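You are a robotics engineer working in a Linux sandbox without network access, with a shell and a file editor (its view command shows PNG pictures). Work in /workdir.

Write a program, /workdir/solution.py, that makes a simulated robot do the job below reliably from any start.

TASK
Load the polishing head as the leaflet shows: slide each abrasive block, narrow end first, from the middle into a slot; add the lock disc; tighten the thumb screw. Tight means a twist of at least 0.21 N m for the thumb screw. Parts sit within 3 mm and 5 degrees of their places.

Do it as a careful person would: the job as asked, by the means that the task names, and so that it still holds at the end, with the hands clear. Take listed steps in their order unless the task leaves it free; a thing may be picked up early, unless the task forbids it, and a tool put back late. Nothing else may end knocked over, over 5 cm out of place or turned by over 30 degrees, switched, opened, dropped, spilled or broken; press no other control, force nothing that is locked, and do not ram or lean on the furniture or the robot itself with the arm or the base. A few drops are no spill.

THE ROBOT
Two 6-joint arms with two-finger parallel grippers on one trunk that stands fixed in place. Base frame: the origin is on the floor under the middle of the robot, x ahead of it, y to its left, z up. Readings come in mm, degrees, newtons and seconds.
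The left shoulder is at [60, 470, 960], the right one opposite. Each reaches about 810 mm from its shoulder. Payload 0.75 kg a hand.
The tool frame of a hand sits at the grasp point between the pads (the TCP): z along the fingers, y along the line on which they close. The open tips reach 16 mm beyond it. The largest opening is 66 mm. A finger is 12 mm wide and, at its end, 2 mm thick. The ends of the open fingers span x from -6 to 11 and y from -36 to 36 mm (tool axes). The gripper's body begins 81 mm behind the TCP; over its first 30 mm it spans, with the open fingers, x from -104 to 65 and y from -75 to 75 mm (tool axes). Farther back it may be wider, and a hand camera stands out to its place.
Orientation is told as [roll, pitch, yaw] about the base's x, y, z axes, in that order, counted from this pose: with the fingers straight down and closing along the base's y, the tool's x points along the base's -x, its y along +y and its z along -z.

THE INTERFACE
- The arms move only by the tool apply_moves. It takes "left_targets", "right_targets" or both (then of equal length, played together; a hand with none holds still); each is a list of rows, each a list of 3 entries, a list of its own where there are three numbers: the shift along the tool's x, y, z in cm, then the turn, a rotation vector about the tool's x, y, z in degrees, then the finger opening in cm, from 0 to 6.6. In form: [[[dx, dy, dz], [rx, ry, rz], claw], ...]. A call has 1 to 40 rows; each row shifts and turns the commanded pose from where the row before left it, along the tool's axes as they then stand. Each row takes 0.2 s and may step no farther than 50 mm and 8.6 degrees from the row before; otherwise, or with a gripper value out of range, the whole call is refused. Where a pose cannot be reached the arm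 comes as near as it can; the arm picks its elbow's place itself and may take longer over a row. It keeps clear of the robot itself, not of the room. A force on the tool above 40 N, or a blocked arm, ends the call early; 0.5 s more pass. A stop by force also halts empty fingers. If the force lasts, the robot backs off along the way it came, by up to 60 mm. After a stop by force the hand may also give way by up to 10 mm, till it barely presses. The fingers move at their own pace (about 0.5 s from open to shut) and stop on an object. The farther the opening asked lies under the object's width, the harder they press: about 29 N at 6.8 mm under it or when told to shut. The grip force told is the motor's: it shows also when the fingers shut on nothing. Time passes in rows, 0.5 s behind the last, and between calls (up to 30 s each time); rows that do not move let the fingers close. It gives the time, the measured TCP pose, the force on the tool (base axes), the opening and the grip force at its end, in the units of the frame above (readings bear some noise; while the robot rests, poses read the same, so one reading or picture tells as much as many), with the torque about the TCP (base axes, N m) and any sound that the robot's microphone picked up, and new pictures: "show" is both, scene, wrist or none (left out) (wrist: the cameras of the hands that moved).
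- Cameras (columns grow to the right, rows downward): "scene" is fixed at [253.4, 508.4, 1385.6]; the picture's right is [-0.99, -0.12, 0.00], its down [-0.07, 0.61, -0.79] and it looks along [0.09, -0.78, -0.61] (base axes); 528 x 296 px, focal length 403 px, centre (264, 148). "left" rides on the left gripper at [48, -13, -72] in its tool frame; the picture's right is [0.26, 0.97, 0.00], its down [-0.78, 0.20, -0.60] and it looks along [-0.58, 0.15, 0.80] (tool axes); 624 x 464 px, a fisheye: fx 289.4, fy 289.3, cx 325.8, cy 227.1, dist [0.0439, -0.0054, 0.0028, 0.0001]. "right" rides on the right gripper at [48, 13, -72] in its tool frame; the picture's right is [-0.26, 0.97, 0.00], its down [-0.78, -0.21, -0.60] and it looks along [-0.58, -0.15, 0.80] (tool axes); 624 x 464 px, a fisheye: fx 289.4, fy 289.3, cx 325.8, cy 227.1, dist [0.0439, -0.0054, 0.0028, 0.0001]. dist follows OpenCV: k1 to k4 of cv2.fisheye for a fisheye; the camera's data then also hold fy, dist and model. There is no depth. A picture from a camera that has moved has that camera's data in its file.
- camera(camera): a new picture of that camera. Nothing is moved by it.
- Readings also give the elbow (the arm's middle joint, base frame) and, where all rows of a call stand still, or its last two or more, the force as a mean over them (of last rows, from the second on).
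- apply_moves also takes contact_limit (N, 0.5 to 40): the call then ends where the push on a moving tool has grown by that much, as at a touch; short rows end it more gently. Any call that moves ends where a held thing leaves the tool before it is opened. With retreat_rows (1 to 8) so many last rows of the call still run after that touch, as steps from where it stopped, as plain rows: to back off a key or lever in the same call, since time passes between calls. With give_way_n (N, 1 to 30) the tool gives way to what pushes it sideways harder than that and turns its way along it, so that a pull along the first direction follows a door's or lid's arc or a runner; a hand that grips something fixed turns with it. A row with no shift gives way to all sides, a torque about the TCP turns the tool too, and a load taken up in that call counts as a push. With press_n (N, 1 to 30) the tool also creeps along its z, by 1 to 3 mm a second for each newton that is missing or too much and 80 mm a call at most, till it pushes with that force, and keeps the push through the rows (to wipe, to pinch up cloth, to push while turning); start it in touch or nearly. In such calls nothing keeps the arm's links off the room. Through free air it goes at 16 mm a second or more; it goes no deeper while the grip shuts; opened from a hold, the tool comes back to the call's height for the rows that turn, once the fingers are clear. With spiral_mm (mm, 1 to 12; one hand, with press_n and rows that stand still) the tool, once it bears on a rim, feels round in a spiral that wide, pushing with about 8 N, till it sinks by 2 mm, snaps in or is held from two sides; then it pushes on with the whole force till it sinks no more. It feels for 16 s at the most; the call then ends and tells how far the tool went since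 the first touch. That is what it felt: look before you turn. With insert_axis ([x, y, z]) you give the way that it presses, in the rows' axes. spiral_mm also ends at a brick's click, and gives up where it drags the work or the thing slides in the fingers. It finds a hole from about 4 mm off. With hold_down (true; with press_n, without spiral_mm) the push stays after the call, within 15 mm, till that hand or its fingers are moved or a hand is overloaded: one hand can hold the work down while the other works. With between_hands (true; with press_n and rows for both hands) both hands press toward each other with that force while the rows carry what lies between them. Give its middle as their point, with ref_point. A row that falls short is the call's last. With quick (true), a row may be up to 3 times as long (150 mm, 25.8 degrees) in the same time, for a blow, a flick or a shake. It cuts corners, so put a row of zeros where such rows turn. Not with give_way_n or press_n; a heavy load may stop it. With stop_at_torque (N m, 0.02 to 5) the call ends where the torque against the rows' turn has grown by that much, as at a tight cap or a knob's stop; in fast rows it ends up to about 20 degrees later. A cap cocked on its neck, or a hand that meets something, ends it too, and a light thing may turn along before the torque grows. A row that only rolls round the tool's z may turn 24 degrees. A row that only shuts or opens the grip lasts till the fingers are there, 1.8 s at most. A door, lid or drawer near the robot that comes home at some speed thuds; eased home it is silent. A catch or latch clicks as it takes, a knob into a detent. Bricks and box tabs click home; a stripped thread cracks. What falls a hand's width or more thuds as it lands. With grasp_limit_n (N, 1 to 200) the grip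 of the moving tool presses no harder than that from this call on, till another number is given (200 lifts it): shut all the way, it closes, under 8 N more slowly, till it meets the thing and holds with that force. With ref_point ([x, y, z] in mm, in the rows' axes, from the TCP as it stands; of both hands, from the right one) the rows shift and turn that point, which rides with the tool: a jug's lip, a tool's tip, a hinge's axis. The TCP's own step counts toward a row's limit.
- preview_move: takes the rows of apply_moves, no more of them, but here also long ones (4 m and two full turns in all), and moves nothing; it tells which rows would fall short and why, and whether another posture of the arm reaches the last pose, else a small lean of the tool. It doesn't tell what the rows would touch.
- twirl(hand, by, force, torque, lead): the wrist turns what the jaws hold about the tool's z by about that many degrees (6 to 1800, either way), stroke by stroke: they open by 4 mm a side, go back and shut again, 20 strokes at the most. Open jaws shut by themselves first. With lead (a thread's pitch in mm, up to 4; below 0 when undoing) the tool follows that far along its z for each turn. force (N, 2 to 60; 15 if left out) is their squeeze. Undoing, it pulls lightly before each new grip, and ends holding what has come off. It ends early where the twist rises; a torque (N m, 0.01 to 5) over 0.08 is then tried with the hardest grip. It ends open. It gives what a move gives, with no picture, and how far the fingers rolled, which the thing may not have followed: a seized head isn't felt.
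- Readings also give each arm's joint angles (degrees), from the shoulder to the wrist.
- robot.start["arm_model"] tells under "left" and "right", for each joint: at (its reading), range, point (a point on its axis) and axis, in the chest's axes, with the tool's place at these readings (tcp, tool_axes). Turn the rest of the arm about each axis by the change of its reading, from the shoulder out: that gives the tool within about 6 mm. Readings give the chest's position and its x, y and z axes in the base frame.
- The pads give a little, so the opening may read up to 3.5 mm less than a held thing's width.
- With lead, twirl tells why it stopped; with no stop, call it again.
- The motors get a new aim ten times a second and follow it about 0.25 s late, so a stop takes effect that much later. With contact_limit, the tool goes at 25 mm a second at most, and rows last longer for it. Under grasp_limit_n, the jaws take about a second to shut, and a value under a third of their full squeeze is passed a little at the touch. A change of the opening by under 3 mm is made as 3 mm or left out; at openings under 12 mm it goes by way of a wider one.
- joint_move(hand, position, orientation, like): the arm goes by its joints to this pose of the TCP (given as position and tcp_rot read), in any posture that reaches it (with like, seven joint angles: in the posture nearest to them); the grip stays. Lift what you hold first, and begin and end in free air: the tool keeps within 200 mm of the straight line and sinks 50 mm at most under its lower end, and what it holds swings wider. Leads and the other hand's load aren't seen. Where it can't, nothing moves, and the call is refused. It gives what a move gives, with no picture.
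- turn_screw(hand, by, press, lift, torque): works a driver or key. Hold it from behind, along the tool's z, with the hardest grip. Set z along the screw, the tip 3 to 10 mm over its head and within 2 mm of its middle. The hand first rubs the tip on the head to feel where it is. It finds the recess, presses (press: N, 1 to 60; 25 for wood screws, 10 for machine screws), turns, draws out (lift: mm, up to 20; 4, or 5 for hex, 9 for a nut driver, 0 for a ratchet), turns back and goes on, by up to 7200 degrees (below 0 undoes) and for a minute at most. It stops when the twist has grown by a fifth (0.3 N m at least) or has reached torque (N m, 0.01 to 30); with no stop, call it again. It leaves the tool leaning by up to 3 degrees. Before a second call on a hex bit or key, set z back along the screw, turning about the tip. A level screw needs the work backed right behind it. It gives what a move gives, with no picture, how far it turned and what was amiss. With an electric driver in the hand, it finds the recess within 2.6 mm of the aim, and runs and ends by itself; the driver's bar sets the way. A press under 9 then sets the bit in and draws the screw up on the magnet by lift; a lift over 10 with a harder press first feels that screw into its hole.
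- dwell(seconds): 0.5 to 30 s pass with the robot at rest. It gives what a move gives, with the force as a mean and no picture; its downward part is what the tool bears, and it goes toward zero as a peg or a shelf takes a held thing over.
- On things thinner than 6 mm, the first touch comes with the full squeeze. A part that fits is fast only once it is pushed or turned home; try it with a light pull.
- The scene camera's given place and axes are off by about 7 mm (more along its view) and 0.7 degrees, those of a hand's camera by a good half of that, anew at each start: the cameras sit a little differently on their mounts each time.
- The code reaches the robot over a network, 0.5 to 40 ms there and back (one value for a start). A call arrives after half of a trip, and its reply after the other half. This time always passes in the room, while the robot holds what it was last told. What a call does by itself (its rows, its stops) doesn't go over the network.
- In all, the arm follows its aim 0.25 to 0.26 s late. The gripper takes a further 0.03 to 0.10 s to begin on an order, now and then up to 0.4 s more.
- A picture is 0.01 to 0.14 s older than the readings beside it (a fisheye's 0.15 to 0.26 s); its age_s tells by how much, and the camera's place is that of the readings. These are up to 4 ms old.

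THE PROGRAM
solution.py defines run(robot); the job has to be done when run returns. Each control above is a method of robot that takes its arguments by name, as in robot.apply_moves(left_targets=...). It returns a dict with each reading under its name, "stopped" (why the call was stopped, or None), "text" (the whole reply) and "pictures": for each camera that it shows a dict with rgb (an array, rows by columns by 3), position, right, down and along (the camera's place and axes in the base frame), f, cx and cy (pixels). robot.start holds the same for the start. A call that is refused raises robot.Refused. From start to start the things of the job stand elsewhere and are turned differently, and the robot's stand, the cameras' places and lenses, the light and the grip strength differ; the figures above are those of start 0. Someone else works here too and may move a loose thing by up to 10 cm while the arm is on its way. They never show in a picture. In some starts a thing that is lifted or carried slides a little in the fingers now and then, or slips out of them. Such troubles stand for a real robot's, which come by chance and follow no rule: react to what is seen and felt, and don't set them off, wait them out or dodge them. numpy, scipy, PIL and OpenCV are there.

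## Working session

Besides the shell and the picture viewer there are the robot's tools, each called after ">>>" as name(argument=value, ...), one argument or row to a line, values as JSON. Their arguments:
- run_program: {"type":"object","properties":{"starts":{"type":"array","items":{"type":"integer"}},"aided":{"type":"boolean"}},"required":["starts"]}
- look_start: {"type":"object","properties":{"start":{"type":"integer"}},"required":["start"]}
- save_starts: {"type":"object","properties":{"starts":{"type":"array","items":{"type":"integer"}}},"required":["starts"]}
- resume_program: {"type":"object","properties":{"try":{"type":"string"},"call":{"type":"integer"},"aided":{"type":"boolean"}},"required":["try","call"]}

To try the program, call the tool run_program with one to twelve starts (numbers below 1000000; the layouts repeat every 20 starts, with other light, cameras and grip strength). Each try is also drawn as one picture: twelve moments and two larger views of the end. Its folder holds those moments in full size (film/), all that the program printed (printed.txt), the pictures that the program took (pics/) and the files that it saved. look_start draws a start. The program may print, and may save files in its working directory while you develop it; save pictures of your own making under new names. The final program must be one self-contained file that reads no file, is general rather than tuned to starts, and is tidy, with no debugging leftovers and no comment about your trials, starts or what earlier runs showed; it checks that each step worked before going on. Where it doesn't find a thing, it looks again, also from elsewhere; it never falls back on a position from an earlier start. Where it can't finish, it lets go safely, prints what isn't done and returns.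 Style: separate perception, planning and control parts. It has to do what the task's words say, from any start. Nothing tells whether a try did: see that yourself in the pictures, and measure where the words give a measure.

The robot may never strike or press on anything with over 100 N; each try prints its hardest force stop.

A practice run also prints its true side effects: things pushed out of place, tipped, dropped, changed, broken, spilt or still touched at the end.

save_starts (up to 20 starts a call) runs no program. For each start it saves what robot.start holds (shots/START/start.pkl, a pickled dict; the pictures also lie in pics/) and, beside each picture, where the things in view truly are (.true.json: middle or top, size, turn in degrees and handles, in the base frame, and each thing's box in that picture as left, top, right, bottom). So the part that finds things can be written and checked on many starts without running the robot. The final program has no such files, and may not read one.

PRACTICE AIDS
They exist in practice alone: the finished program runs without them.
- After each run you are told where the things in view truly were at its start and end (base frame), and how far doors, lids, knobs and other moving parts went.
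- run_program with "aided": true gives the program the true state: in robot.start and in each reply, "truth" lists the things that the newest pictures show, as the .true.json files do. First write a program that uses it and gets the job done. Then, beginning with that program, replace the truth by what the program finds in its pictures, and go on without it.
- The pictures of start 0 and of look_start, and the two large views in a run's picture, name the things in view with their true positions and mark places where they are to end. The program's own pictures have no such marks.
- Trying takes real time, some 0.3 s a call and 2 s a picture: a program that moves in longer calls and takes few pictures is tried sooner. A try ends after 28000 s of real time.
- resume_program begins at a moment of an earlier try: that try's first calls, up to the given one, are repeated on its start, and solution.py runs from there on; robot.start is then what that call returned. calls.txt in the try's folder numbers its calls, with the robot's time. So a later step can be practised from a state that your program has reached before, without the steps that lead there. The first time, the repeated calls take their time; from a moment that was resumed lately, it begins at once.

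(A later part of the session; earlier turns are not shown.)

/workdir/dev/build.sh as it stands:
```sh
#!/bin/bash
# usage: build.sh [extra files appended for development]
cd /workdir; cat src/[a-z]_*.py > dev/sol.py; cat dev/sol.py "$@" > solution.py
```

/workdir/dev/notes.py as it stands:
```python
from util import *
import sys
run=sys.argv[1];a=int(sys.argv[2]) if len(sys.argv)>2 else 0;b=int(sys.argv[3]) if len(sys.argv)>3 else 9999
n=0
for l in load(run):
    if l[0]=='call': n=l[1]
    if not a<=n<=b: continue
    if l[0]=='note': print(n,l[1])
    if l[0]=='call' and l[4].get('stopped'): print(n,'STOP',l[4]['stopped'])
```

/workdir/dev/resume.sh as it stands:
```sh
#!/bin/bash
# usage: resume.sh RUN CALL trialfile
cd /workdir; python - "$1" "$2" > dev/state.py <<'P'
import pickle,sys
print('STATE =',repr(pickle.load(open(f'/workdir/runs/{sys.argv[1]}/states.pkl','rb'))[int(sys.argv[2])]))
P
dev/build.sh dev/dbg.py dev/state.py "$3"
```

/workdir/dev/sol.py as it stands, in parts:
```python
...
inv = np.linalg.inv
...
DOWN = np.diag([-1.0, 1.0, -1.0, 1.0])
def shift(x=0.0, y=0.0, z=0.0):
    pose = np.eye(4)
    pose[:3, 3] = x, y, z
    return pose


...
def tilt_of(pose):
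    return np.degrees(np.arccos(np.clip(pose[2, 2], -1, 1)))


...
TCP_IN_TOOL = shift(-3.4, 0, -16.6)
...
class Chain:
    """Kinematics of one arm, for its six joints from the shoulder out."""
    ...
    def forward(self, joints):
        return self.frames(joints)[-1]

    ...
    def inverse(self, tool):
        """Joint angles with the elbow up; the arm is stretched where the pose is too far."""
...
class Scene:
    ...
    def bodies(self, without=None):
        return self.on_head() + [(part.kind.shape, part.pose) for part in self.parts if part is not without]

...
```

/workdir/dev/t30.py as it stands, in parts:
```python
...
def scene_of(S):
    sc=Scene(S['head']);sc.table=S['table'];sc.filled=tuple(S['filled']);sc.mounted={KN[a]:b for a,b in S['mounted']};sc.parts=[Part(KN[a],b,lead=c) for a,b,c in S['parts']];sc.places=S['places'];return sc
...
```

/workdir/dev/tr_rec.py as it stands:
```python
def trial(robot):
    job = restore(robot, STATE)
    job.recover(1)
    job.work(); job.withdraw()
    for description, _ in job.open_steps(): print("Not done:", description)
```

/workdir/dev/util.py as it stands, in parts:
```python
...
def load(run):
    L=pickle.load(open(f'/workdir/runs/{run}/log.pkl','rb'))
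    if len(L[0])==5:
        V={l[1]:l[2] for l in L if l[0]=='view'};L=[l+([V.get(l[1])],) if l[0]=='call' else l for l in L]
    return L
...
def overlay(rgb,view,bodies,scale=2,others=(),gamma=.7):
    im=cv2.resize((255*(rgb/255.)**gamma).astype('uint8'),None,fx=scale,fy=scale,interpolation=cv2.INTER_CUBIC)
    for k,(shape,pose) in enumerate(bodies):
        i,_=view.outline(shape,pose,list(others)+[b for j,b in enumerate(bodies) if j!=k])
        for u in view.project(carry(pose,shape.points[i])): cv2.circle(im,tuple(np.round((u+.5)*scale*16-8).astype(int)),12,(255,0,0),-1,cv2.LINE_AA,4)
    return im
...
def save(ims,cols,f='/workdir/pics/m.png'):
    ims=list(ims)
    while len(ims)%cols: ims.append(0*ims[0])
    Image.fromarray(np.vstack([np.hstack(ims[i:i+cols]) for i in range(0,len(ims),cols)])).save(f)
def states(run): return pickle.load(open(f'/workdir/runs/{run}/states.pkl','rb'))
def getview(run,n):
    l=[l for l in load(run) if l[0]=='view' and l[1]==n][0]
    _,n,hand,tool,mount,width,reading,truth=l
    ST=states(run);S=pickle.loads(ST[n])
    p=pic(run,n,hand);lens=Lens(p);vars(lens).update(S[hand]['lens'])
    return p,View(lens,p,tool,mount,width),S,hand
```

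```bash
cd /workdir/dev; python notes.py 037_start3 | cut -c1-200 | grep -v "held\|aligned\|seen\|above" | head -120
```

```text
10 take right abrasive block [ 474.76 -244.48  766.3 ] 3 lead 0.17 spin 90 lean 0 [ 290.6 -132.6]
21   shut 41.0 [ 0.    0.24 -0.49 -0.07 -0.24 -0.26]
26   down [-1.11 -1.19 -1.66  0.53 -0.21 -0.04]
30 take right abrasive block [ 493.34 -177.23  781.02] -6 lead 0.19 spin -90 lean 64 [294.98 -55.02]
39 take right abrasive block [ 493.45 -178.89  776.3 ] -7 lead 0.16 spin 90 lean 56 [276.53 -55.78]
48 take right abrasive block [ 494.68 -177.73  777.71] -7 lead 0.53 spin -90 lean 64 [286.16 -54.25]
57 take right abrasive block [ 493.74 -178.77  776.25] -7 lead 0.29 spin -90 lean 56 [276.54 -55.78]
70   shut 41.3 [-0.1   0.3  -0.04  0.28  0.16  0.34]
75   down [-0.51 -0.67 -0.75 -0.09 -0.67 -0.19]
79 take right abrasive block [ 383.14 -359.71  716.53] 0 lead 0.24 spin 0 lean 0 False
91   shut 21.1 [-0.59  0.04  0.17  0.04  0.35 -0.32]
97   down [-0.08  0.44  0.7   0.36  0.23  0.1 ]
100   push 1.6804250175115802 [11.95  0.   14.73 -2.36 -2.36 89.98]
105   block [-47.8    0.53   0.4   -0.13  -0.14   0.06]
107   block [-47.82   0.45   0.47  -0.36   0.08  -0.04]
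108   pushed [-0.56 -0.73 -0.54  0.24  0.26  0.46] [6.7, 6.2, -3.7]
111   block [ 0.02  0.6  -0.06  0.39  0.28  0.09]
111 take right abrasive block [277.47 -60.18 717.9 ] 25 lead 0.22 spin 0 lean 0 False
120   shut 21.1 [ 0.04  0.08 -0.53  0.24  0.05 -0.01]
126   down [ 0.71 -0.19  0.88 -0.17  0.04 -0.06]
129   push 1.6283174421685136 [11.95  0.   14.73 -2.36 -2.36 89.98]
134   block [-47.08  -0.26   0.17  -0.18  -0.12  -0.13]
136   block [-47.12  -0.55   0.44  -0.25   0.39   0.02]
137   pushed [-0.59 -0.07 -2.07  0.26  0.33 -0.12] [-11.0, -9.5, 2.9]
140   block [-0.2   0.67 -1.51  0.76  0.44 -0.04]
140 take right abrasive block [ 500.03 -372.58  717.12] 162 lead 0.64 spin 180 lean 8 False
146 take right abrasive block [347.77  -3.2  718.63] 152 lead 1.48 spin 180 lean 16 False
156   shut 21.1 [-0.53 -0.16 -0.21 -0.2   0.13 -0.03]
163   down [ 0.48  0.73  0.83  0.42 -0.24  0.05]
166   push 1.165765972860984 [ 11.95   0.    14.73   2.36  -2.36 -89.98]
172   block [-47.81  -0.39   0.17  -0.32   0.05  -0.09]
174   block [-47.69  -0.4    0.14  -0.08  -0.09   0.  ]
175   pushed [-0.45  0.88 -2.   -0.1   0.17  0.01] [-11.4, -3.3, 2.5]
178   block [-0.35  0.12 -0.26 -0.36  0.08  0.04]
178 take right abrasive block [ 292.37 -131.88  717.46] 3 lead 0.87 spin 0 lean 0 False
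187   shut 21.1 [-1.71 -1.06  0.35 -0.23  0.31 -0.2 ]
194   down [ 0.12 -0.82  0.4  -0.26  0.22  0.03]
197   push 1.7893985383470368 [11.95  0.   14.73 -2.36 -2.36 89.98]
203   block [-48.2   -1.11   0.27   0.3   -0.07   0.4 ]
205   block [-48.43  -1.24   0.25   0.06   0.15   0.45]
206   pushed [-0.61 -0.49 -0.13 -0.17  0.2  -0.18] [8.8, 4.8, -3.9]
209   block [-0.01 -0.34 -0.17  0.01 -0.21  0.05]
209 take right abrasive block [ 322.66 -228.25  739.93] -115 lead 0.46 spin 0 lean 56 [277.01 -91.38]
226   shut 21.1 [-0.43  0.43  0.58 -0.08 -0.02  0.08]
231   down [ 0.91  0.02 -0.41  0.08  0.06 -0.03]
235 take right abrasive block [277.13 -94.74 717.61] 95 lead 0.83 spin 0 lean 0 False
244   shut 21.1 [-0.56  0.15 -0.25  0.12  0.06  0.34]
251   down [ 0.75 -0.36  0.56 -0.18 -0.08  0.12]
254   push 1.407553342012196 [11.95  0.   14.73 -2.36 -2.36 89.98]
259   block [-46.42  -0.42  -0.03  -0.34  -0.1    0.01]
261   block [-46.37  -0.49  -0.09  -0.43   0.09  -0.05]
262   pushed [-0.28  0.93 -1.36  0.14  0.69  0.04] [-18.6, -11.0, 3.7]
265   block [-0.07  0.4  -0.45  0.04  0.3  -0.18]
270 take right abrasive block [ 427.66 -344.25  716.11] 162 lead 0.12 spin 180 lean 8 False
279   shut 21.1 [-0.19  0.26  0.14 -0.21 -0.03  0.08]
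286   down [-0.59  0.39  0.24  0.28 -0.01  0.15]
289   push 1.6026600239367164 [11.95  0.   14.73 -2.36 -2.36 89.98]
294   block [-48.14   0.23  -0.26  -0.4    0.23  -0.1 ]
296   block [-48.13   0.17   0.12  -0.34   0.24  -0.22]
298   pushed [-0.33  0.66  1.45  0.07  0.44  0.  ] [9.5, 6.3, -4.5]
301   block [-0.04  0.66 -0.81  0.16  0.14 -0.07]
301 take right lock disc [415.86 -40.94 718.88] 0 lead 0.0 spin -90 lean 0 False
311   shut 31.6 [ 0.48  1.08  2.03 -0.17  0.03 -0.1 ]
332   disc [-0.12  0.52  0.59 -0.1   0.05  0.13]
332 take right thumb screw [391.32  86.09 745.16] 25 lead 0.0 spin 40 lean 20 False
348   shut 29.6 [-1.04 -0.56 -0.73 -0.01  0.18  0.02]
359   tip [0.58 0.41 9.9 ]
361   down [-0.81 -0.39  0.28 -0.32  0.05  0.18]
365   screw [-0.72 -0.17  0.66 -0.16 -0.02  0.11]
375   friction [0.17 0.13 0.15 0.07 0.18 0.07 0.07 0.15]
377   knob [ 0.75  0.17 26.19]
381   knob [ 1.04  0.24 25.78]
395   stroke [0.02 0.07 0.05 0.08 0.1  0.07 0.05 0.02 0.08 0.1  0.1  0.05] 30.0
399   knob [ 0.83  0.41 24.63]
416   stroke [0.11 0.08 0.05 0.07 0.06 0.05 0.05 0.09 0.1  0.11 0.06 0.06] 30.4
420   knob [ 0.98  0.32 23.6 ]
438   stroke [ 0.1   0.05  0.09  0.08 -0.03 -0.02  0.02  0.05  0.08  0.08  0.06  0.09] 30.4
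442   knob [ 1.19  0.48 22.85]
460   stroke [0.08 0.06 0.08 0.04 0.03 0.07 0.05 0.08 0.1  0.06 0.08 0.07] 30.8
464   knob [ 1.19  0.34 21.67]
486   stroke [0.07 0.03 0.06 0.07 0.02 0.08 0.08 0.09 0.09 0.05 0.07 0.11] 30.8
490   knob [ 1.05  0.28 20.58]
500   stroke [0.23 0.36] 29.6
503   knob [ 0.73 -0.31 20.87]
```

View /workdir/runs/037_start3/film.png

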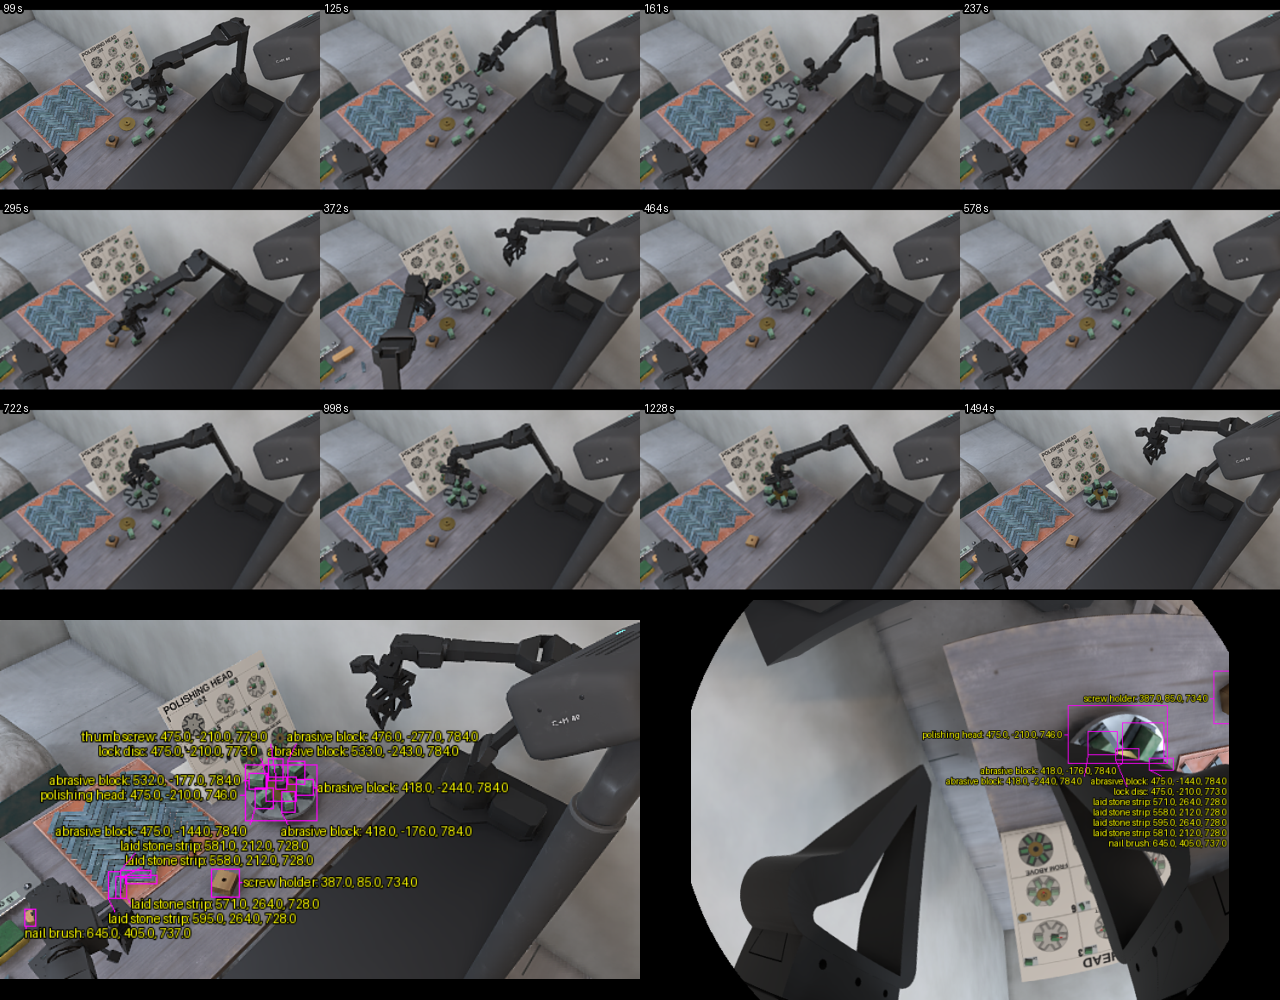

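```bash
cd /workdir; for r in 031 032 033; do tail -1 runs/${r}_start5/calls.txt; done; dev/resume.sh 033_start5 19 dev/tr_rec.py
```

```text
441 920.4 s apply_moves
441 919.8 s apply_moves
444 930.4 s apply_moves
```

>>> resume_program(
  try="033_start5",
  call=444,
)

```text
start 5: the program ran to its end; ended at 1978 s after 445 calls; force stops 0; side effects: none; picture: runs/038_start5/film.png
truly, at the start (base frame, mm): abrasive block middle [393.0, 186.0, 740.0], turned -69.0 degrees; abrasive block middle [360.0, 100.0, 740.0], turned 29.0 degrees; abrasive block middle [373.0, -9.0, 740.0], turned 3.0 degrees; abrasive block middle [330.0, -74.0, 740.0], turned -82.0 degrees; abrasive block middle [346.0, -269.0, 740.0], turned 156.0 degrees; abrasive block middle [364.0, -192.0, 740.0], turned -54.0 degrees; lock disc middle [462.0, 55.0, 729.0], turned -83.0 degrees; thumb screw middle [472.0, 181.0, 744.0], turned -78.0 degrees; screw holder middle [472.0, 181.0, 734.0], turned -75.0 degrees; polishing head middle [525.0, -110.0, 746.0], turned -90.0 degrees; laid stone strip middle [603.0, 102.0, 728.0], turned 44.0 degrees; laid stone strip middle [605.0, 207.0, 728.0], turned 44.0 degrees; laid stone strip middle [616.0, 154.0, 728.0], turned -46.0 degrees; laid stone strip middle [627.0, 101.0, 728.0], turned 44.0 degrees; laid stone strip middle [629.0, 206.0, 728.0], turned 44.0 degrees; laid stone strip middle [640.0, 153.0, 728.0], turned -46.0 degrees
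truly, at the end (base frame, mm): abrasive block middle [468.0, -144.0, 784.0], turned -150.0 degrees; abrasive block middle [583.0, -77.0, 784.0], turned 30.0 degrees; abrasive block middle [467.0, -77.0, 784.0], turned 150.0 degrees; abrasive block middle [525.0, -176.0, 784.0], turned -90.0 degrees; abrasive block middle [526.0, -44.0, 784.0], turned 90.0 degrees; abrasive block middle [583.0, -143.0, 784.0], turned -30.0 degrees; lock disc middle [526.0, -109.0, 773.0], turned -110.0 degrees; thumb screw middle [525.0, -110.0, 779.0], turned -155.0 degrees; screw holder middle [475.0, 179.0, 734.0], turned -75.0 degrees; laid stone strip middle [608.0, 312.0, 728.0], turned 44.0 degrees; laid stone strip middle [621.0, 364.0, 728.0], turned -46.0 degrees
133 !! no thumb screw could be taken
Setback: no thumb screw could be taken
calls 445 robot time 1978.3 cpu 220
```

```bash
cd /workdir/dev; python notes.py 038_start5 | cut -c1-200 | head -150
```

```text
4 take right thumb screw [ 382.27 -250.51  735.02] 55 lead 0.0 spin 40 lean 20 False
7   seen False [ 0.  0.  0.  0. -0.  0.] 0.0
17 take right thumb screw [ 382.89 -248.28  736.51] 118 lead 0.0 spin 0 lean 20 False
20   seen False [ 0.  0.  0.  0.  0. -0.] 0.0
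30 take right thumb screw [ 382.83 -248.44  735.74] 117 lead 0.0 spin 0 lean 28 False
33   seen False [ 0.  0. -0.  0. -0. -0.] 0.0
43 take right thumb screw [ 383.15 -248.49  735.08] 112 lead 0.0 spin 0 lean 24 False
46   seen False [-0.  0. -0. -0. -0. -0.] 0.0
56 take right thumb screw [ 383.13 -248.53  735.5 ] 116 lead 0.0 spin 0 lean 44 False
59   seen False [ 0.  0. -0. -0.  0. -0.] 0.0
69 take right thumb screw [ 383.03 -248.59  736.02] 117 lead 0.0 spin 0 lean 32 False
72   seen False [ 0. -0.  0.  0.  0.  0.] 0.0
82 take right thumb screw [ 383.07 -248.54  735.22] 115 lead 0.0 spin 0 lean 40 False
85   seen False [ 0. -0.  0.  0. -0.  0.] 0.0
95 take right thumb screw [ 382.65 -248.48  736.46] 112 lead 0.0 spin 0 lean 36 False
98   seen False [ 0.  0.  0.  0. -0.  0.] 0.0
108 take right thumb screw [ 382.33 -248.43  736.21] 118 lead 0.0 spin -20 lean 28 False
112   seen False [ 0.  0. -0.  0.  0. -0.] 0.0
122 take right thumb screw [ 382.58 -248.17  736.93] 116 lead 0.0 spin -20 lean 32 False
126   seen True [ 1.11 -0.14 -4.58  0.53  0.64  0.  ] 0.0
129   seen True [-0.36 -0.35  0.52 -0.82  0.87 -0.01] 0.0
133   shut 30.7 [-1.14  0.34 -0.31 -0.18 -0.08 -0.22]
133 !! no thumb screw could be taken
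140   held [ 0.39 -0.35  0.43  0.09  0.63  0.01] 0.66 174 30.7
140   above [ 0.4  -0.88 49.97  0.71  0.04  0.44]
150   held [ 0.14 -0.12 -0.08 -0.06 -0.01 -0.01] 0.65 162 30.7
150   aligned [ 1.12  0.57  0.01  0.18  0.22 -0.13]
156   held [ 0.01 -0.02 -0.01 -0.04 -0.01 -0.01] 0.65 164 30.7
156   aligned [ 0.06 -0.25  0.7  -0.22  0.06 -0.18]
158   held [-0.11  0.07  0.05  0.05  0.07 -0.  ] 0.72 164 30.7
158   tip [ 0.58  3.01 19.13]
160   held [ 0.   -0.03 -0.01  0.    0.13 -0.02] 0.68 165 30.7
160   tip [ 0.67  3.11 19.14]
162   held [-0.    0.01 -0.01  0.05  0.07  0.02] 0.69 167 30.7
162   tip [ 1.13  4.04 19.12]
167   held [ 0.03 -0.03 -0.01 -0.04 -0.09 -0.  ] 0.67 163 30.7
167   aligned [-0.08  0.24  0.36 -0.26 -0.12  0.03]
169   held [-0.49  0.28  0.17  0.26  0.56 -0.  ] 0.77 134 30.7
169   tip [-0.65  0.76 14.85]
171   held [-1.15  0.44 -0.05 -0.16  0.74  0.01] 0.6 149 30.2
171   down [-1.13  0.95  0.02  0.15  0.58 -0.27]
175   screw [-1.78  0.71  1.1   0.03 -0.13  0.42]
185   friction [0.14 0.11 0.11 0.12 0.1  0.12 0.06 0.1 ]
187   knob [-0.04 -0.84 25.22]
189   surprise [ 0.06  1.   -2.11 -0.11  0.83  0.29]
191   knob [ 0.12 -1.09 25.24]
199   stroke [ 0.03 -0.03 -0.04 -0.01  0.01] 30.4
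202   knob [ 0.12 -1.01 24.81]
214   stroke [0.01 0.01 0.02 0.06 0.02] 30.1
217   knob [ 0.12 -1.11 24.55]
228   stroke [ 0.03 -0.02 -0.    0.03  0.06] 30.7
231   knob [ 0.14 -1.1  24.04]
244   stroke [ 0.05  0.01 -0.    0.04 -0.02] 30.7
247   knob [ 0.14 -1.11 23.68]
256   stroke [0.04 0.02 0.04 0.01 0.02] 30.1
259   knob [ 0.22 -1.22 23.32]
271   stroke [-0.03  0.07  0.01  0.04  0.05] 30.5
274   knob [ 0.12 -1.22 22.97]
282   stroke [ 0.02  0.02  0.   -0.02 -0.  ] 30.8
285   knob [ 0.13 -1.24 22.51]
295   stroke [0.06 0.01 0.05 0.01 0.03] 30.2
298   knob [ 0.29 -1.33 22.18]
312   stroke [-0.02  0.04  0.07  0.06  0.03] 30.0
315   knob [ 0.24 -1.38 21.7 ]
325   stroke [ 0.03 -0.01  0.06  0.06  0.  ] 30.8
328   knob [ 0.26 -1.35 21.4 ]
338   stroke [0.03 0.04 0.08 0.05 0.03] 30.7
341   knob [ 0.31 -1.48 21.21]
352   stroke [ 0.03  0.   -0.01  0.01  0.04] 30.0
355   knob [ 0.21 -1.28 20.55]
371   stroke [0.09 0.03 0.01 0.04 0.09] 30.7
374   knob [ 0.2  -1.25 20.24]
417   stroke [0.33 0.3  0.29 0.26 0.19 0.19 0.2  0.16 0.08 0.17 0.09 0.12 0.08] 30.0
420   knob [-1.63 -0.09 20.5 ]
420 take left screw holder [346.74  -9.99 718.02] 16 lead 0.0 spin 180 lean 0 False
422   surprise [-0.6   2.13 -1.38 -0.28  0.87 -0.62]
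426   seen True [-0.24 -0.06  0.05 -0.33 -0.19  0.25] 0.0
430   seen True [ 0.11  0.35 -0.14  0.03  0.14 -0.07] 0.0
432   shut 49.1 [ 0.02  0.39 -0.03  0.23  0.15  0.03]
436   held [-0.18 -0.35 -0.17 -0.13 -0.03  0.18] 0.49 261 49.1
437   down [ 1.92  2.18 -1.32 -0.56  0.54 -0.06]
```

```bash
cd /workdir/dev; cat t29.py t30.py t32.py util.py | head -150; ls ../runs/038_start5/pics | head -40
```

```text
from util import *
import sys
KN={k.name:k for k in KINDS}
ims=[]
for a in sys.argv[1:]:
    run,n=a.split(':');n=int(n)
    p,v,S,hand=getview(run,n)
    filled=tuple(S['filled']);B=[(head_shape(filled),S['head'])]+[(KN[k].shape,S['head']@b) for k,b in S['mounted']]+[(KN[k].shape,b) for k,b,_ in S['parts']]
    ld=S[hand]['load']
    if ld: B.append((KN[ld[0]].shape,v.tool@ld[1]))
    im=overlay(p['rgb'],v,B,scale=3,gamma=.6)
    ims.append(crop(im,v,v.tool[:3,3]+[0,0,-20],300,3))
save(ims,3)
from util import *
import sys
KN={k.name:k for k in KINDS}
def scene_of(S):
    sc=Scene(S['head']);sc.table=S['table'];sc.filled=tuple(S['filled']);sc.mounted={KN[a]:b for a,b in S['mounted']};sc.parts=[Part(KN[a],b,lead=c) for a,b,c in S['parts']];sc.places=S['places'];return sc
if __name__=='__main__':
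  for run in sys.argv[1:]:
    L=load(run);ST=states(run);out={'hole+':[],'hole-':[],'holder+':[],'holder-':[]}
    for l in L:
        if l[0]!='view' or ST.get(l[1]) is None: continue
        S=pickle.loads(ST[l[1]])
        if len(S['filled'])<6: continue
        p,v,S,hand=getview(run,l[1]);sc=scene_of(S)
        ld=S[hand]['load'];held=[(KN[ld[0]].shape,v.tool@ld[1])] if ld else []
        spread=(8,8,1.5,.4,.4,.01)
        if DISCS in sc.mounted and not ld:
            there=SCREWS in sc.mounted or any(sc.is_on_plate(q) for q in sc.of_kind(SCREWS))
            g=sc.head@sc.mounted.get(SCREWS,shift(z=SHANK_LENGTH))
            f=v.fit(SCREW,g,spread,sc.on_head(SCREWS),(8,6,4,3,2))
            if f.count>=70: out['hole+' if there else 'hole-'].append(round(f.score,2))
        for h in sc.of_kind(HOLDERS):
            there=any(apart(q.pose,h.pose)<10 for q in sc.of_kind(SCREWS))
            f=v.fit(SCREW,h.pose@shift(z=HOLDER_HEIGHT),spread,[(HOLDER,h.pose)]+sc.on_head()+held,(8,6,4,3,2))
            if f.count>=70: out['holder+' if there else 'holder-'].append(round(f.score,2))
    print(run,{k:(len(x),min(x),float(np.median(x)),max(x)) for k,x in out.items() if x})
import sys,glob,numpy as np
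from PIL import Image
fs=sorted(glob.glob(f'/workdir/runs/{sys.argv[1]}/pics/*_right.png')+glob.glob(f'/workdir/runs/{sys.argv[1]}/pics/*_left.png'))
sel=[fs[int(i)] for i in sys.argv[2:]];print(sel)
ims=[(255*(np.array(Image.open(f).convert('RGB'))/255.)**.7).astype('uint8')[::-1,::-1] for f in sel]
while len(ims)%2: ims.append(0*ims[0])
Image.fromarray(np.vstack([np.hstack(ims[i:i+2]) for i in range(0,len(ims),2)])).save('/workdir/pics/m.png')
from sol import *
import pickle,json,time
from PIL import Image
np.set_printoptions(suppress=True,linewidth=200,precision=2)
import glob,functools,os
@functools.cache
def load(run):
    L=pickle.load(open(f'/workdir/runs/{run}/log.pkl','rb'))
    if len(L[0])==5:
        V={l[1]:l[2] for l in L if l[0]=='view'};L=[l+([V.get(l[1])],) if l[0]=='call' else l for l in L]
    return L
@functools.cache
def files(run,hand):
    fs=sorted(glob.glob(f'/workdir/runs/{run}/pics/*_{hand}.png'),key=lambda f:int(os.path.basename(f).split('_')[0]))
    ns=[0]+[l[1] for l in load(run) if l[0]=='call' and hand in l[5]]
    if len(fs)<len(ns): fs=fs[:1]+fs
    return dict(zip(ns,fs[:1]+fs[len(fs)-len(ns)+1:]))
def pic(run,n,hand):
    F=files(run,hand);f=F[max(k for k in F if k<=n)]
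    d=dict(f=289.4,fy=289.3,cx=325.8,cy=227.1,dist=[0.0439,-0.0054,0.0028,0.0001]);d['rgb']=np.array(Image.open(f).convert('RGB'));return d
def overlay(rgb,view,bodies,scale=2,others=(),gamma=.7):
    im=cv2.resize((255*(rgb/255.)**gamma).astype('uint8'),None,fx=scale,fy=scale,interpolation=cv2.INTER_CUBIC)
    for k,(shape,pose) in enumerate(bodies):
        i,_=view.outline(shape,pose,list(others)+[b for j,b in enumerate(bodies) if j!=k])
        for u in view.project(carry(pose,shape.points[i])): cv2.circle(im,tuple(np.round((u+.5)*scale*16-8).astype(int)),12,(255,0,0),-1,cv2.LINE_AA,4)
    return im
def crop(im,view,p,half,scale=2):
    u=(view.project(np.array(p,float))*scale).astype(int).clip(0,[624*scale,464*scale])+half
    return np.pad(im,((half,half),(half,half),(0,0)))[u[1]-half:u[1]+half,u[0]-half:u[0]+half][::-1,::-1]
def save(ims,cols,f='/workdir/pics/m.png'):
    ims=list(ims)
    while len(ims)%cols: ims.append(0*ims[0])
    Image.fromarray(np.vstack([np.hstack(ims[i:i+cols]) for i in range(0,len(ims),cols)])).save(f)
def states(run): return pickle.load(open(f'/workdir/runs/{run}/states.pkl','rb'))
def getview(run,n):
    l=[l for l in load(run) if l[0]=='view' and l[1]==n][0]
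    _,n,hand,tool,mount,width,reading,truth=l
    ST=states(run);S=pickle.loads(ST[n])
    p=pic(run,n,hand);lens=Lens(p);vars(lens).update(S[hand]['lens'])
    return p,View(lens,p,tool,mount,width),S,hand
499_right.json
499_right.png
503_right.json
503_right.png
507_right.json
507_right.png
511_left.json
511_left.png
515_right.json
515_right.png
517_right.json
517_right.png
521_right.json
521_right.png
525_left.json
525_left.png
529_right.json
529_right.png
531_right.json
531_right.png
535_right.json
535_right.png
539_left.json
539_left.png
543_right.json
543_right.png
545_right.json
545_right.png
548_right.json
548_right.png
553_left.json
553_left.png
557_right.json
557_right.png
559_right.json
559_right.png
562_right.json
562_right.png
566_left.json
566_left.png
```

```bash
cd /workdir/dev; cat > t37.py <<'E'
from t30 import *
ims=[]
for a in sys.argv[1:]:
    run,n=a.split(':');n=int(n)
    p,v,S,hand=getview(run,n)
    sc=scene_of(pickle.loads(states(run)[n-1]))
    B=sc.bodies()
    im=overlay(p['rgb'],v,B,scale=1,gamma=.6)
    ims.append(im[::-1,::-1])
save(ims,2)
E
python - <<'E'
from util import *
print([l[1] for l in load('038_start5') if l[0]=='view'][:20])
E
python t37.py 038_start5:4 038_start5:7 038_start5:17 038_start5:20 038_start5:33 038_start5:126
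```

```text
[4, 7, 11, 15, 17, 20, 24, 28, 30, 33, 37, 41, 43, 46, 50, 54, 56, 59, 63, 67]
```

View /workdir/pics/m.png

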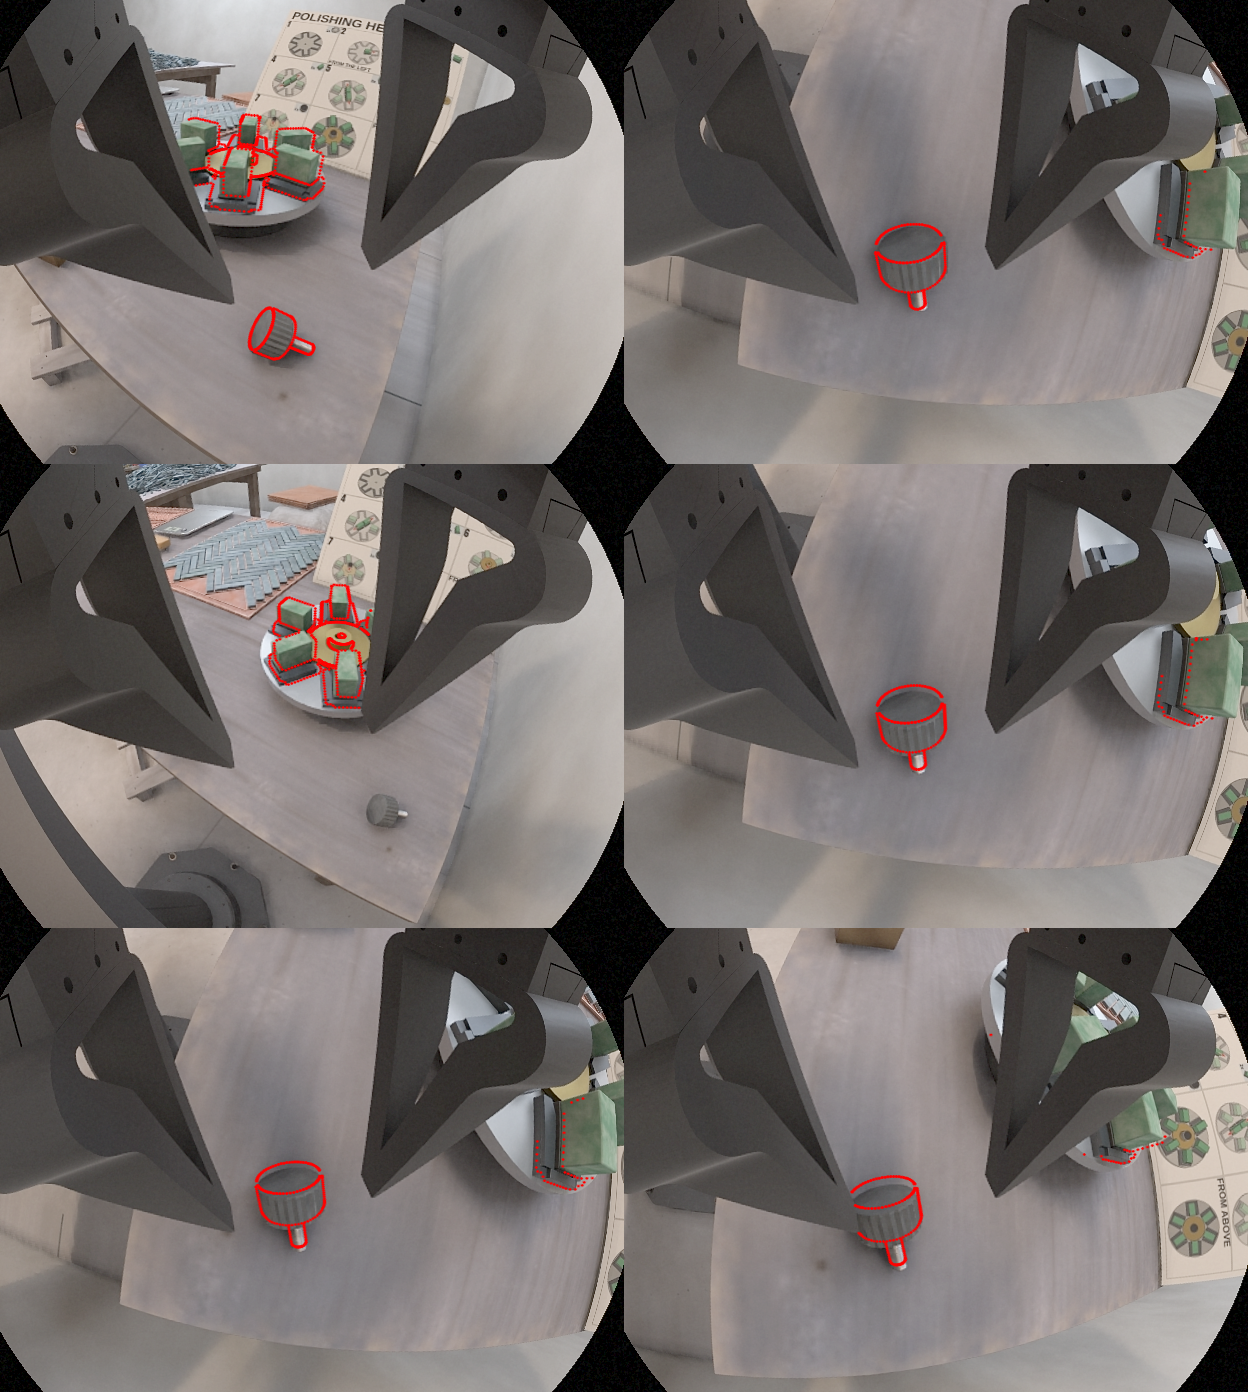

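```bash
cd /workdir/dev; cat > t38.py <<'E'
from t30 import *
run=sys.argv[1];a,b=map(int,sys.argv[2:4])
ch=Chain('right');ST=states(run)
for l in load(run):
    if l[0]=='call' and a<=l[1]<=b:
        o=l[4];S=pickle.loads(ST[l[1]-1]);off=S['right']['offsets']
        pose=shift(*o['right_position']);pose[:3,:3]=Rotation.from_euler('xyz',o['right_tcp_rot'],degrees=True).as_matrix()
        j=ch.inverse(pose@DOWN@inv(TCP_IN_TOOL));T=ch.forward(j+off)
        cmd=ch.inverse(pickle.loads(ST[l[1]])['right']['command'])
        H=S['head'];y=T[:3,1]
        print(l[1],'pos',T[:3,3]-H[:3,3],'yaw %.1f'%np.degrees(np.arctan2(y[1],y[0])),'ytilt %.1f'%np.degrees(np.arcsin(y[2])),'lean %.1f'%tilt_of(T@DOWN),'lag',(cmd-j).round(1),'F',o['right_force'],'T',o['right_wrist_torque'],'tw %.2f'%(-T[:3,2]@o['right_wrist_torque']),o['right_gripper_width'],o['right_gripper_force'])
E
python t38.py 038_start5 355 418
```

```text
355 pos [-0.88 -4.62 21.2 ] yaw -177.5 ytilt 1.5 lean 7.8 lag [-0.8 -0.7  0.1  0.4  0.2 -0.7] F [-16.4, -9.5, 1.9] T [-0.04, -0.13, -0.13] tw -0.11 46.1 0.1
356 pos [ 1.24 -2.3  25.47] yaw -177.4 ytilt 0.7 lean 7.5 lag [-0.2 -1.9  1.3  0.3 -0.6  0.3] F [-0.5, -0.3, -0.9] T [0.05, 0.06, 0.12] tw 0.11 46.1 0.0
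357 pos [ 0.57 -1.78 25.75] yaw -177.7 ytilt 0.9 lean 7.6 lag [-0.5 -1.3  1.2  0.3 -0.4  0.1] F [-7.7, -5.5, 0.1] T [0.04, -0.08, 0.12] tw 0.13 46.1 0.1
358 pos [ 0.48 -1.88 25.64] yaw -177.4 ytilt 0.9 lean 7.6 lag [-0.5 -1.3  1.3  0.1 -0.5 -0.4] F [-4.8, -2.6, 2.0] T [0.01, 0.07, -0.11] tw -0.12 46.1 0.1
359 pos [ 1.98 -1.02 25.11] yaw -177.6 ytilt 0.5 lean 7.7 lag [-0.5 -1.3  1.3  0.1 -0.   0.2] F [5.8, 4.0, 1.3] T [-0.02, 0.12, 0.12] tw 0.10 46.1 0.0
360 pos [ 1.26 -1.85 24.59] yaw -177.6 ytilt 0.6 lean 7.6 lag [-0.5 -1.8  1.3  0.1 -0.  -0.1] F [11.7, 7.7, -0.7] T [0.0, 0.13, 0.02] tw 0.00 46.1 0.0
361 pos [-0.3  -3.41 16.9 ] yaw -177.8 ytilt 0.5 lean 7.5 lag [-0.5 -2.9  2.1  0.3 -0.5 -0.2] F [18.6, 12.9, -3.7] T [-0.05, 0.09, 0.01] tw -0.00 46.1 0.1
362 pos [-0.5  -3.28 20.8 ] yaw -177.6 ytilt 0.5 lean 7.6 lag [-0.5 -2.5  1.2  0.4 -0.1 -0.4] F [15.0, 10.8, -3.4] T [-0.05, 0.1, -0.1] tw -0.11 46.1 0.1
363 pos [ 0.6  -2.52 22.27] yaw -177.8 ytilt 0.1 lean 7.8 lag [-0.5 -2.3  1.   0.3  0.3  0.1] F [18.6, 12.5, -3.8] T [-0.03, 0.09, 0.13] tw 0.12 46.1 0.2
364 pos [-0.66 -2.83 22.24] yaw -177.9 ytilt 0.3 lean 7.8 lag [-0.5 -2.1  0.5  0.2  0.3  0. ] F [19.7, 12.1, 0.0] T [-0.14, 0.24, 0.02] tw -0.01 30.7 18.0
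365 pos [-1.61 -2.91 22.08] yaw 157.3 ytilt 0.1 lean 7.7 lag [-0.2 -2.1  1.2  0.2 -0.1  0.4] F [12.3, 7.3, 1.0] T [-0.04, -0.05, 0.18] tw 0.19 30.7 17.9
366 pos [-2.41 -2.33 22.02] yaw 132.3 ytilt 0.1 lean 7.6 lag [-0.2 -2.3  1.5  0.  -0.4  0.3] F [-4.0, -2.2, 0.1] T [0.22, -0.06, 0.15] tw 0.13 30.7 18.0
367 pos [-2.79 -1.58 22.03] yaw 107.3 ytilt -0.1 lean 7.8 lag [-0.3 -1.   0.6  0.2  0.2  0.2] F [-10.0, -9.3, 0.7] T [0.12, -0.04, 0.13] tw 0.11 30.7 17.5
368 pos [-2.92 -0.58 21.89] yaw 82.6 ytilt -0.1 lean 7.9 lag [-0.2 -1.1  0.7  0.   0.1  0.6] F [-6.2, -6.0, 0.0] T [-0.14, 0.09, 0.12] tw 0.14 30.7 17.2
369 pos [-2.62 -0.13 21.87] yaw 72.8 ytilt -0.0 lean 8.1 lag [-0.3 -0.9  0.4  0.3  0.4  0.3] F [-13.9, -11.9, 0.2] T [0.24, -0.27, 0.27] tw 0.22 30.7 17.8
370 pos [-2.85  0.05 21.66] yaw 72.8 ytilt -0.1 lean 8.1 lag [-0.3 -1.1  0.6  0.2  0.2  0.3] F [-12.9, -12.6, -0.2] T [0.27, -0.24, 0.23] tw 0.18 30.7 17.6
371 pos [-2.85  0.05 21.66] yaw 72.8 ytilt -0.1 lean 8.1 lag [-0.3 -1.1  0.6  0.2  0.2  0.3] F [-12.5, -12.2, 0.1] T [0.22, -0.17, 0.2] tw 0.16 30.7 17.5
372 pos [-3.6  -0.83 21.61] yaw 72.7 ytilt -0.4 lean 8.0 lag [-0.3 -1.1  0.7  0.3 -0.2  0.3] F [-11.0, -8.7, 0.6] T [0.08, 0.0, 0.01] tw -0.00 45.6 0.0
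373 pos [-1.48 -3.89 22.94] yaw -177.0 ytilt 0.1 lean 7.6 lag [-0.8 -1.1  0.8  0.4 -0.1 -0.4] F [-14.6, -9.6, 0.8] T [0.06, -0.02, -0.14] tw -0.14 45.6 0.1
374 pos [-1.38 -3.89 22.94] yaw -177.0 ytilt 0.1 lean 7.6 lag [-0.8 -1.1  0.8  0.4 -0.1 -0.4] F [-14.2, -7.8, 1.4] T [0.05, -0.04, -0.11] tw -0.10 45.6 0.0
375 pos [ 0.23 -2.37 23.87] yaw -177.7 ytilt -0.2 lean 8.0 lag [-0.6 -1.6  1.2  0.3 -0.3  0.4] F [2.7, 2.0, -0.1] T [-0.05, 0.03, 0.12] tw 0.11 45.6 0.1
376 pos [-0.41 -2.7  22.66] yaw -178.1 ytilt -0.1 lean 7.9 lag [-0.6 -1.6  0.9  0.3 -0.1 -0. ] F [5.8, 2.6, -0.2] T [-0.23, 0.26, 0.15] tw 0.11 30.7 17.2
377 pos [-1.1  -2.05 22.37] yaw 157.7 ytilt -0.8 lean 8.3 lag [-0.5 -1.7  0.6  0.5  0.6  0.9] F [13.5, 9.8, 0.2] T [-0.08, -0.11, 0.5] tw 0.51 30.4 16.3
378 pos [-1.11 -2.04 22.47] yaw 157.5 ytilt -0.8 lean 8.3 lag [-0.5 -1.7  0.6  0.5  0.6  0.7] F [14.5, 9.2, 0.8] T [-0.1, -0.06, 0.38] tw 0.39 30.4 16.0
379 pos [-1.13 -2.04 22.46] yaw 157.4 ytilt -0.7 lean 8.3 lag [-0.4 -1.7  0.7  0.4  0.6  0.6] F [13.5, 9.6, -0.1] T [-0.19, -0.06, 0.36] tw 0.38 30.4 16.6
380 pos [-1.13 -2.04 22.46] yaw 157.4 ytilt -0.7 lean 8.3 lag [-0.4 -1.7  0.7  0.4  0.6  0.6] F [12.4, 8.7, 0.1] T [-0.13, -0.04, 0.31] tw 0.32 30.4 16.3
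381 pos [-0.86 -1.56 22.27] yaw 154.8 ytilt -1.2 lean 8.6 lag [-0.4 -1.8  0.9  0.3  0.3  1.2] F [15.5, 9.5, -0.4] T [-0.1, 0.04, 0.44] tw 0.44 30.7 17.1
382 pos [-0.86 -1.56 22.28] yaw 154.7 ytilt -1.2 lean 8.6 lag [-0.4 -1.8  0.9  0.4  0.3  1.1] F [14.3, 10.2, -0.8] T [-0.09, 0.05, 0.38] tw 0.38 30.7 16.9
383 pos [-0.86 -1.55 22.28] yaw 154.6 ytilt -1.2 lean 8.6 lag [-0.4 -1.8  0.9  0.4  0.4  0.9] F [14.7, 9.4, -0.7] T [-0.15, 0.05, 0.38] tw 0.38 30.7 16.7
384 pos [-0.86 -1.06 22.15] yaw 152.0 ytilt -1.3 lean 8.9 lag [-0.3 -1.9  1.1  0.1  0.1  1.2] F [14.8, 9.8, 0.2] T [-0.01, 0.18, 0.48] tw 0.45 30.8 17.1
385 pos [-0.86 -1.06 22.15] yaw 151.9 ytilt -1.3 lean 8.9 lag [-0.3 -1.9  1.1  0.1  0.1  1.1] F [13.7, 9.0, -0.6] T [-0.06, 0.18, 0.39] tw 0.37 30.8 17.1
386 pos [-0.86 -1.06 22.15] yaw 151.9 ytilt -1.3 lean 8.9 lag [-0.3 -1.9  1.1  0.1  0.1  1.1] F [13.1, 9.0, -0.1] T [-0.03, 0.13, 0.36] tw 0.34 30.8 17.4
387 pos [-0.6  -0.53 22.07] yaw 148.9 ytilt -1.7 lean 9.4 lag [-0.4 -1.7  0.7  0.3  0.5  0.7] F [16.6, 10.1, 0.7] T [-0.02, 0.25, 0.45] tw 0.42 30.9 17.3
388 pos [-0.6  -0.53 22.07] yaw 148.8 ytilt -1.7 lean 9.4 lag [-0.4 -1.7  0.7  0.3  0.5  0.6] F [15.6, 10.4, 0.5] T [-0.08, 0.14, 0.33] tw 0.32 30.9 17.2
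389 pos [-0.61 -0.53 22.07] yaw 148.7 ytilt -1.7 lean 9.4 lag [-0.4 -1.7  0.7  0.3  0.6  0.5] F [15.5, 10.6, -0.8] T [-0.05, 0.09, 0.36] tw 0.35 30.9 17.4
390 pos [-0.36 -0.4  21.98] yaw 145.6 ytilt -2.0 lean 9.9 lag [-0.3 -1.7  0.7  0.3  0.5  0.7] F [17.0, 10.4, 0.5] T [0.03, 0.28, 0.35] tw 0.31 30.9 17.4
391 pos [-0.37 -0.4  21.98] yaw 145.5 ytilt -2.0 lean 9.9 lag [-0.4 -1.7  0.7  0.3  0.5  0.6] F [15.0, 9.5, -0.2] T [0.0, 0.24, 0.36] tw 0.33 30.9 17.7
392 pos [-0.37 -0.4  21.98] yaw 145.5 ytilt -2.0 lean 9.9 lag [-0.4 -1.7  0.7  0.3  0.5  0.6] F [14.5, 8.5, 0.2] T [0.03, 0.23, 0.28] tw 0.24 30.9 17.6
393 pos [-0.07 -0.21 21.94] yaw 142.5 ytilt -2.1 lean 10.2 lag [-0.4 -2.   1.2  0.3 -0.   0.7] F [14.9, 10.0, 0.1] T [-0.01, 0.21, 0.36] tw 0.33 30.9 17.3
394 pos [-0.07 -0.21 21.94] yaw 142.5 ytilt -2.1 lean 10.2 lag [-0.4 -2.   1.2  0.3 -0.   0.7] F [13.7, 8.0, -0.1] T [0.0, 0.28, 0.31] tw 0.27 30.9 18.0
395 pos [-0.08 -0.21 21.94] yaw 142.4 ytilt -2.1 lean 10.2 lag [-0.4 -2.   1.2  0.3 -0.   0.6] F [13.8, 8.8, -0.1] T [-0.03, 0.21, 0.3] tw 0.28 30.9 17.8
396 pos [ 0.04 -0.28 21.92] yaw 139.3 ytilt -2.3 lean 10.7 lag [-0.3 -1.7  0.8  0.3  0.4  0.6] F [15.3, 9.8, 0.3] T [-0.06, 0.23, 0.35] tw 0.33 30.8 17.0
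397 pos [ 0.04 -0.28 21.92] yaw 139.3 ytilt -2.3 lean 10.7 lag [-0.3 -1.7  0.8  0.3  0.4  0.6] F [13.9, 10.5, 0.3] T [-0.05, 0.15, 0.3] tw 0.29 30.8 17.1
398 pos [ 0.04 -0.28 21.92] yaw 139.2 ytilt -2.3 lean 10.7 lag [-0.3 -1.7  0.8  0.3  0.4  0.5] F [14.3, 9.1, -0.3] T [-0.03, 0.16, 0.3] tw 0.28 30.8 17.3
399 pos [ 0.18 -0.19 21.95] yaw 135.9 ytilt -2.2 lean 10.8 lag [-0.3 -2.1  1.5  0.2 -0.4  0.5] F [13.2, 8.5, -0.7] T [0.01, 0.28, 0.35] tw 0.31 30.5 16.8
400 pos [ 0.18 -0.19 21.95] yaw 135.9 ytilt -2.2 lean 10.8 lag [-0.3 -2.1  1.5  0.2 -0.4  0.5] F [12.2, 8.8, 0.0] T [-0.01, 0.18, 0.26] tw 0.24 30.5 17.1
401 pos [ 0.19 -0.17 21.96] yaw 135.8 ytilt -2.2 lean 10.9 lag [-0.3 -2.   1.3  0.2 -0.2  0.4] F [12.2, 7.9, -0.6] T [-0.03, 0.23, 0.26] tw 0.24 30.5 17.1
402 pos [-0.04 -0.57 21.8 ] yaw 132.5 ytilt -2.2 lean 11.2 lag [-0.3 -1.9  1.   0.3  0.   0.4] F [12.0, 8.4, 0.1] T [0.22, 0.17, 0.24] tw 0.18 30.2 16.4
403 pos [-0.14 -0.57 21.9 ] yaw 132.4 ytilt -2.2 lean 11.2 lag [-0.4 -1.8  1.   0.3  0.   0.3] F [13.3, 8.1, 0.6] T [0.13, 0.3, 0.23] tw 0.17 30.2 16.4
404 pos [-1.91 -1.54 21.63] yaw 107.8 ytilt -1.1 lean 11.6 lag [-0.3 -0.6  0.1  0.3  0.2  0.6] F [-12.3, -10.7, 3.1] T [0.14, -0.01, 0.34] tw 0.31 30.5 16.6
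405 pos [-1.91 -1.54 21.63] yaw 107.7 ytilt -1.1 lean 11.6 lag [-0.3 -0.6  0.1  0.4  0.2  0.5] F [-11.0, -10.4, 2.7] T [0.06, -0.02, 0.27] tw 0.25 30.5 16.7
406 pos [-1.91 -1.54 21.63] yaw 107.7 ytilt -1.1 lean 11.6 lag [-0.3 -0.6  0.1  0.4  0.2  0.5] F [-11.4, -9.5, 1.9] T [-0.01, -0.05, 0.25] tw 0.25 30.5 16.7
407 pos [-1.81 -1.55 21.63] yaw 107.7 ytilt -1.2 lean 11.6 lag [-0.3 -0.7  0.2  0.5  0.1  0.4] F [-11.6, -10.0, 2.3] T [-0.04, -0.07, 0.23] tw 0.24 30.5 16.7
408 pos [-1.61 -1.54 21.62] yaw 104.4 ytilt -1.0 lean 11.9 lag [-0.3 -0.9  0.7  0.3  0.1  0.5] F [-9.9, -9.4, 0.2] T [0.12, -0.09, 0.27] tw 0.24 30.4 16.0
409 pos [-1.71 -1.54 21.62] yaw 104.4 ytilt -1.0 lean 11.9 lag [-0.3 -0.9  0.7  0.3  0.1  0.5] F [-9.2, -8.4, 0.6] T [0.06, -0.15, 0.18] tw 0.17 30.4 16.7
410 pos [-1.71 -1.54 21.62] yaw 104.4 ytilt -1.0 lean 11.9 lag [-0.3 -0.9  0.7  0.3  0.1  0.5] F [-8.3, -8.5, 0.2] T [0.05, -0.11, 0.17] tw 0.16 30.4 16.4
411 pos [-1.71 -1.54 21.62] yaw 104.3 ytilt -1.0 lean 11.9 lag [-0.3 -0.9  0.7  0.3  0.1  0.3] F [-8.5, -7.2, 0.3] T [0.06, -0.12, 0.14] tw 0.13 30.4 15.6
412 pos [-6.11  0.41 21.36] yaw 79.9 ytilt 0.4 lean 11.7 lag [-0.6 -0.5 -0.   0.1  0.   0.6] F [-15.1, -12.0, 3.4] T [0.16, -0.1, 0.31] tw 0.27 30.4 16.4
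413 pos [-6.14  0.38 21.34] yaw 79.8 ytilt 0.3 lean 11.6 lag [-0.6 -0.7  0.3  0.1 -0.3  0.5] F [-15.1, -12.4, 2.8] T [0.18, -0.07, 0.24] tw 0.20 30.4 16.4
414 pos [-6.24  0.38 21.34] yaw 79.8 ytilt 0.3 lean 11.6 lag [-0.7 -0.7  0.2  0.1 -0.3  0.5] F [-14.2, -12.0, 2.6] T [0.12, -0.09, 0.23] tw 0.20 30.4 16.2
415 pos [-6.24  0.38 21.33] yaw 79.7 ytilt 0.3 lean 11.6 lag [-0.7 -0.7  0.3  0.1 -0.3  0.4] F [-13.6, -11.3, 2.7] T [0.06, -0.03, 0.18] tw 0.16 30.4 16.6
416 pos [-6.96  0.95 21.5 ] yaw 76.4 ytilt 0.4 lean 12.0 lag [-0.5 -0.8  0.5  0.6  0.2  0.1] F [-10.6, -9.2, -0.4] T [-0.12, -0.14, 0.17] tw 0.18 30.0 19.8
417 pos [-6.98  0.94 21.49] yaw 76.4 ytilt 0.4 lean 11.9 lag [-0.5 -0.8  0.6  0.5  0.1  0.2] F [-11.3, -8.8, 0.4] T [-0.04, -0.19, 0.16] tw 0.16 30.0 19.8
418 pos [-7.72  0.49 21.36] yaw 76.4 ytilt 0.2 lean 11.8 lag [-0.5 -0.8  0.6  0.5 -0.1  0.2] F [-5.7, -5.4, -0.1] T [0.12, 0.02, 0.0] tw -0.02 46.1 0.0
```

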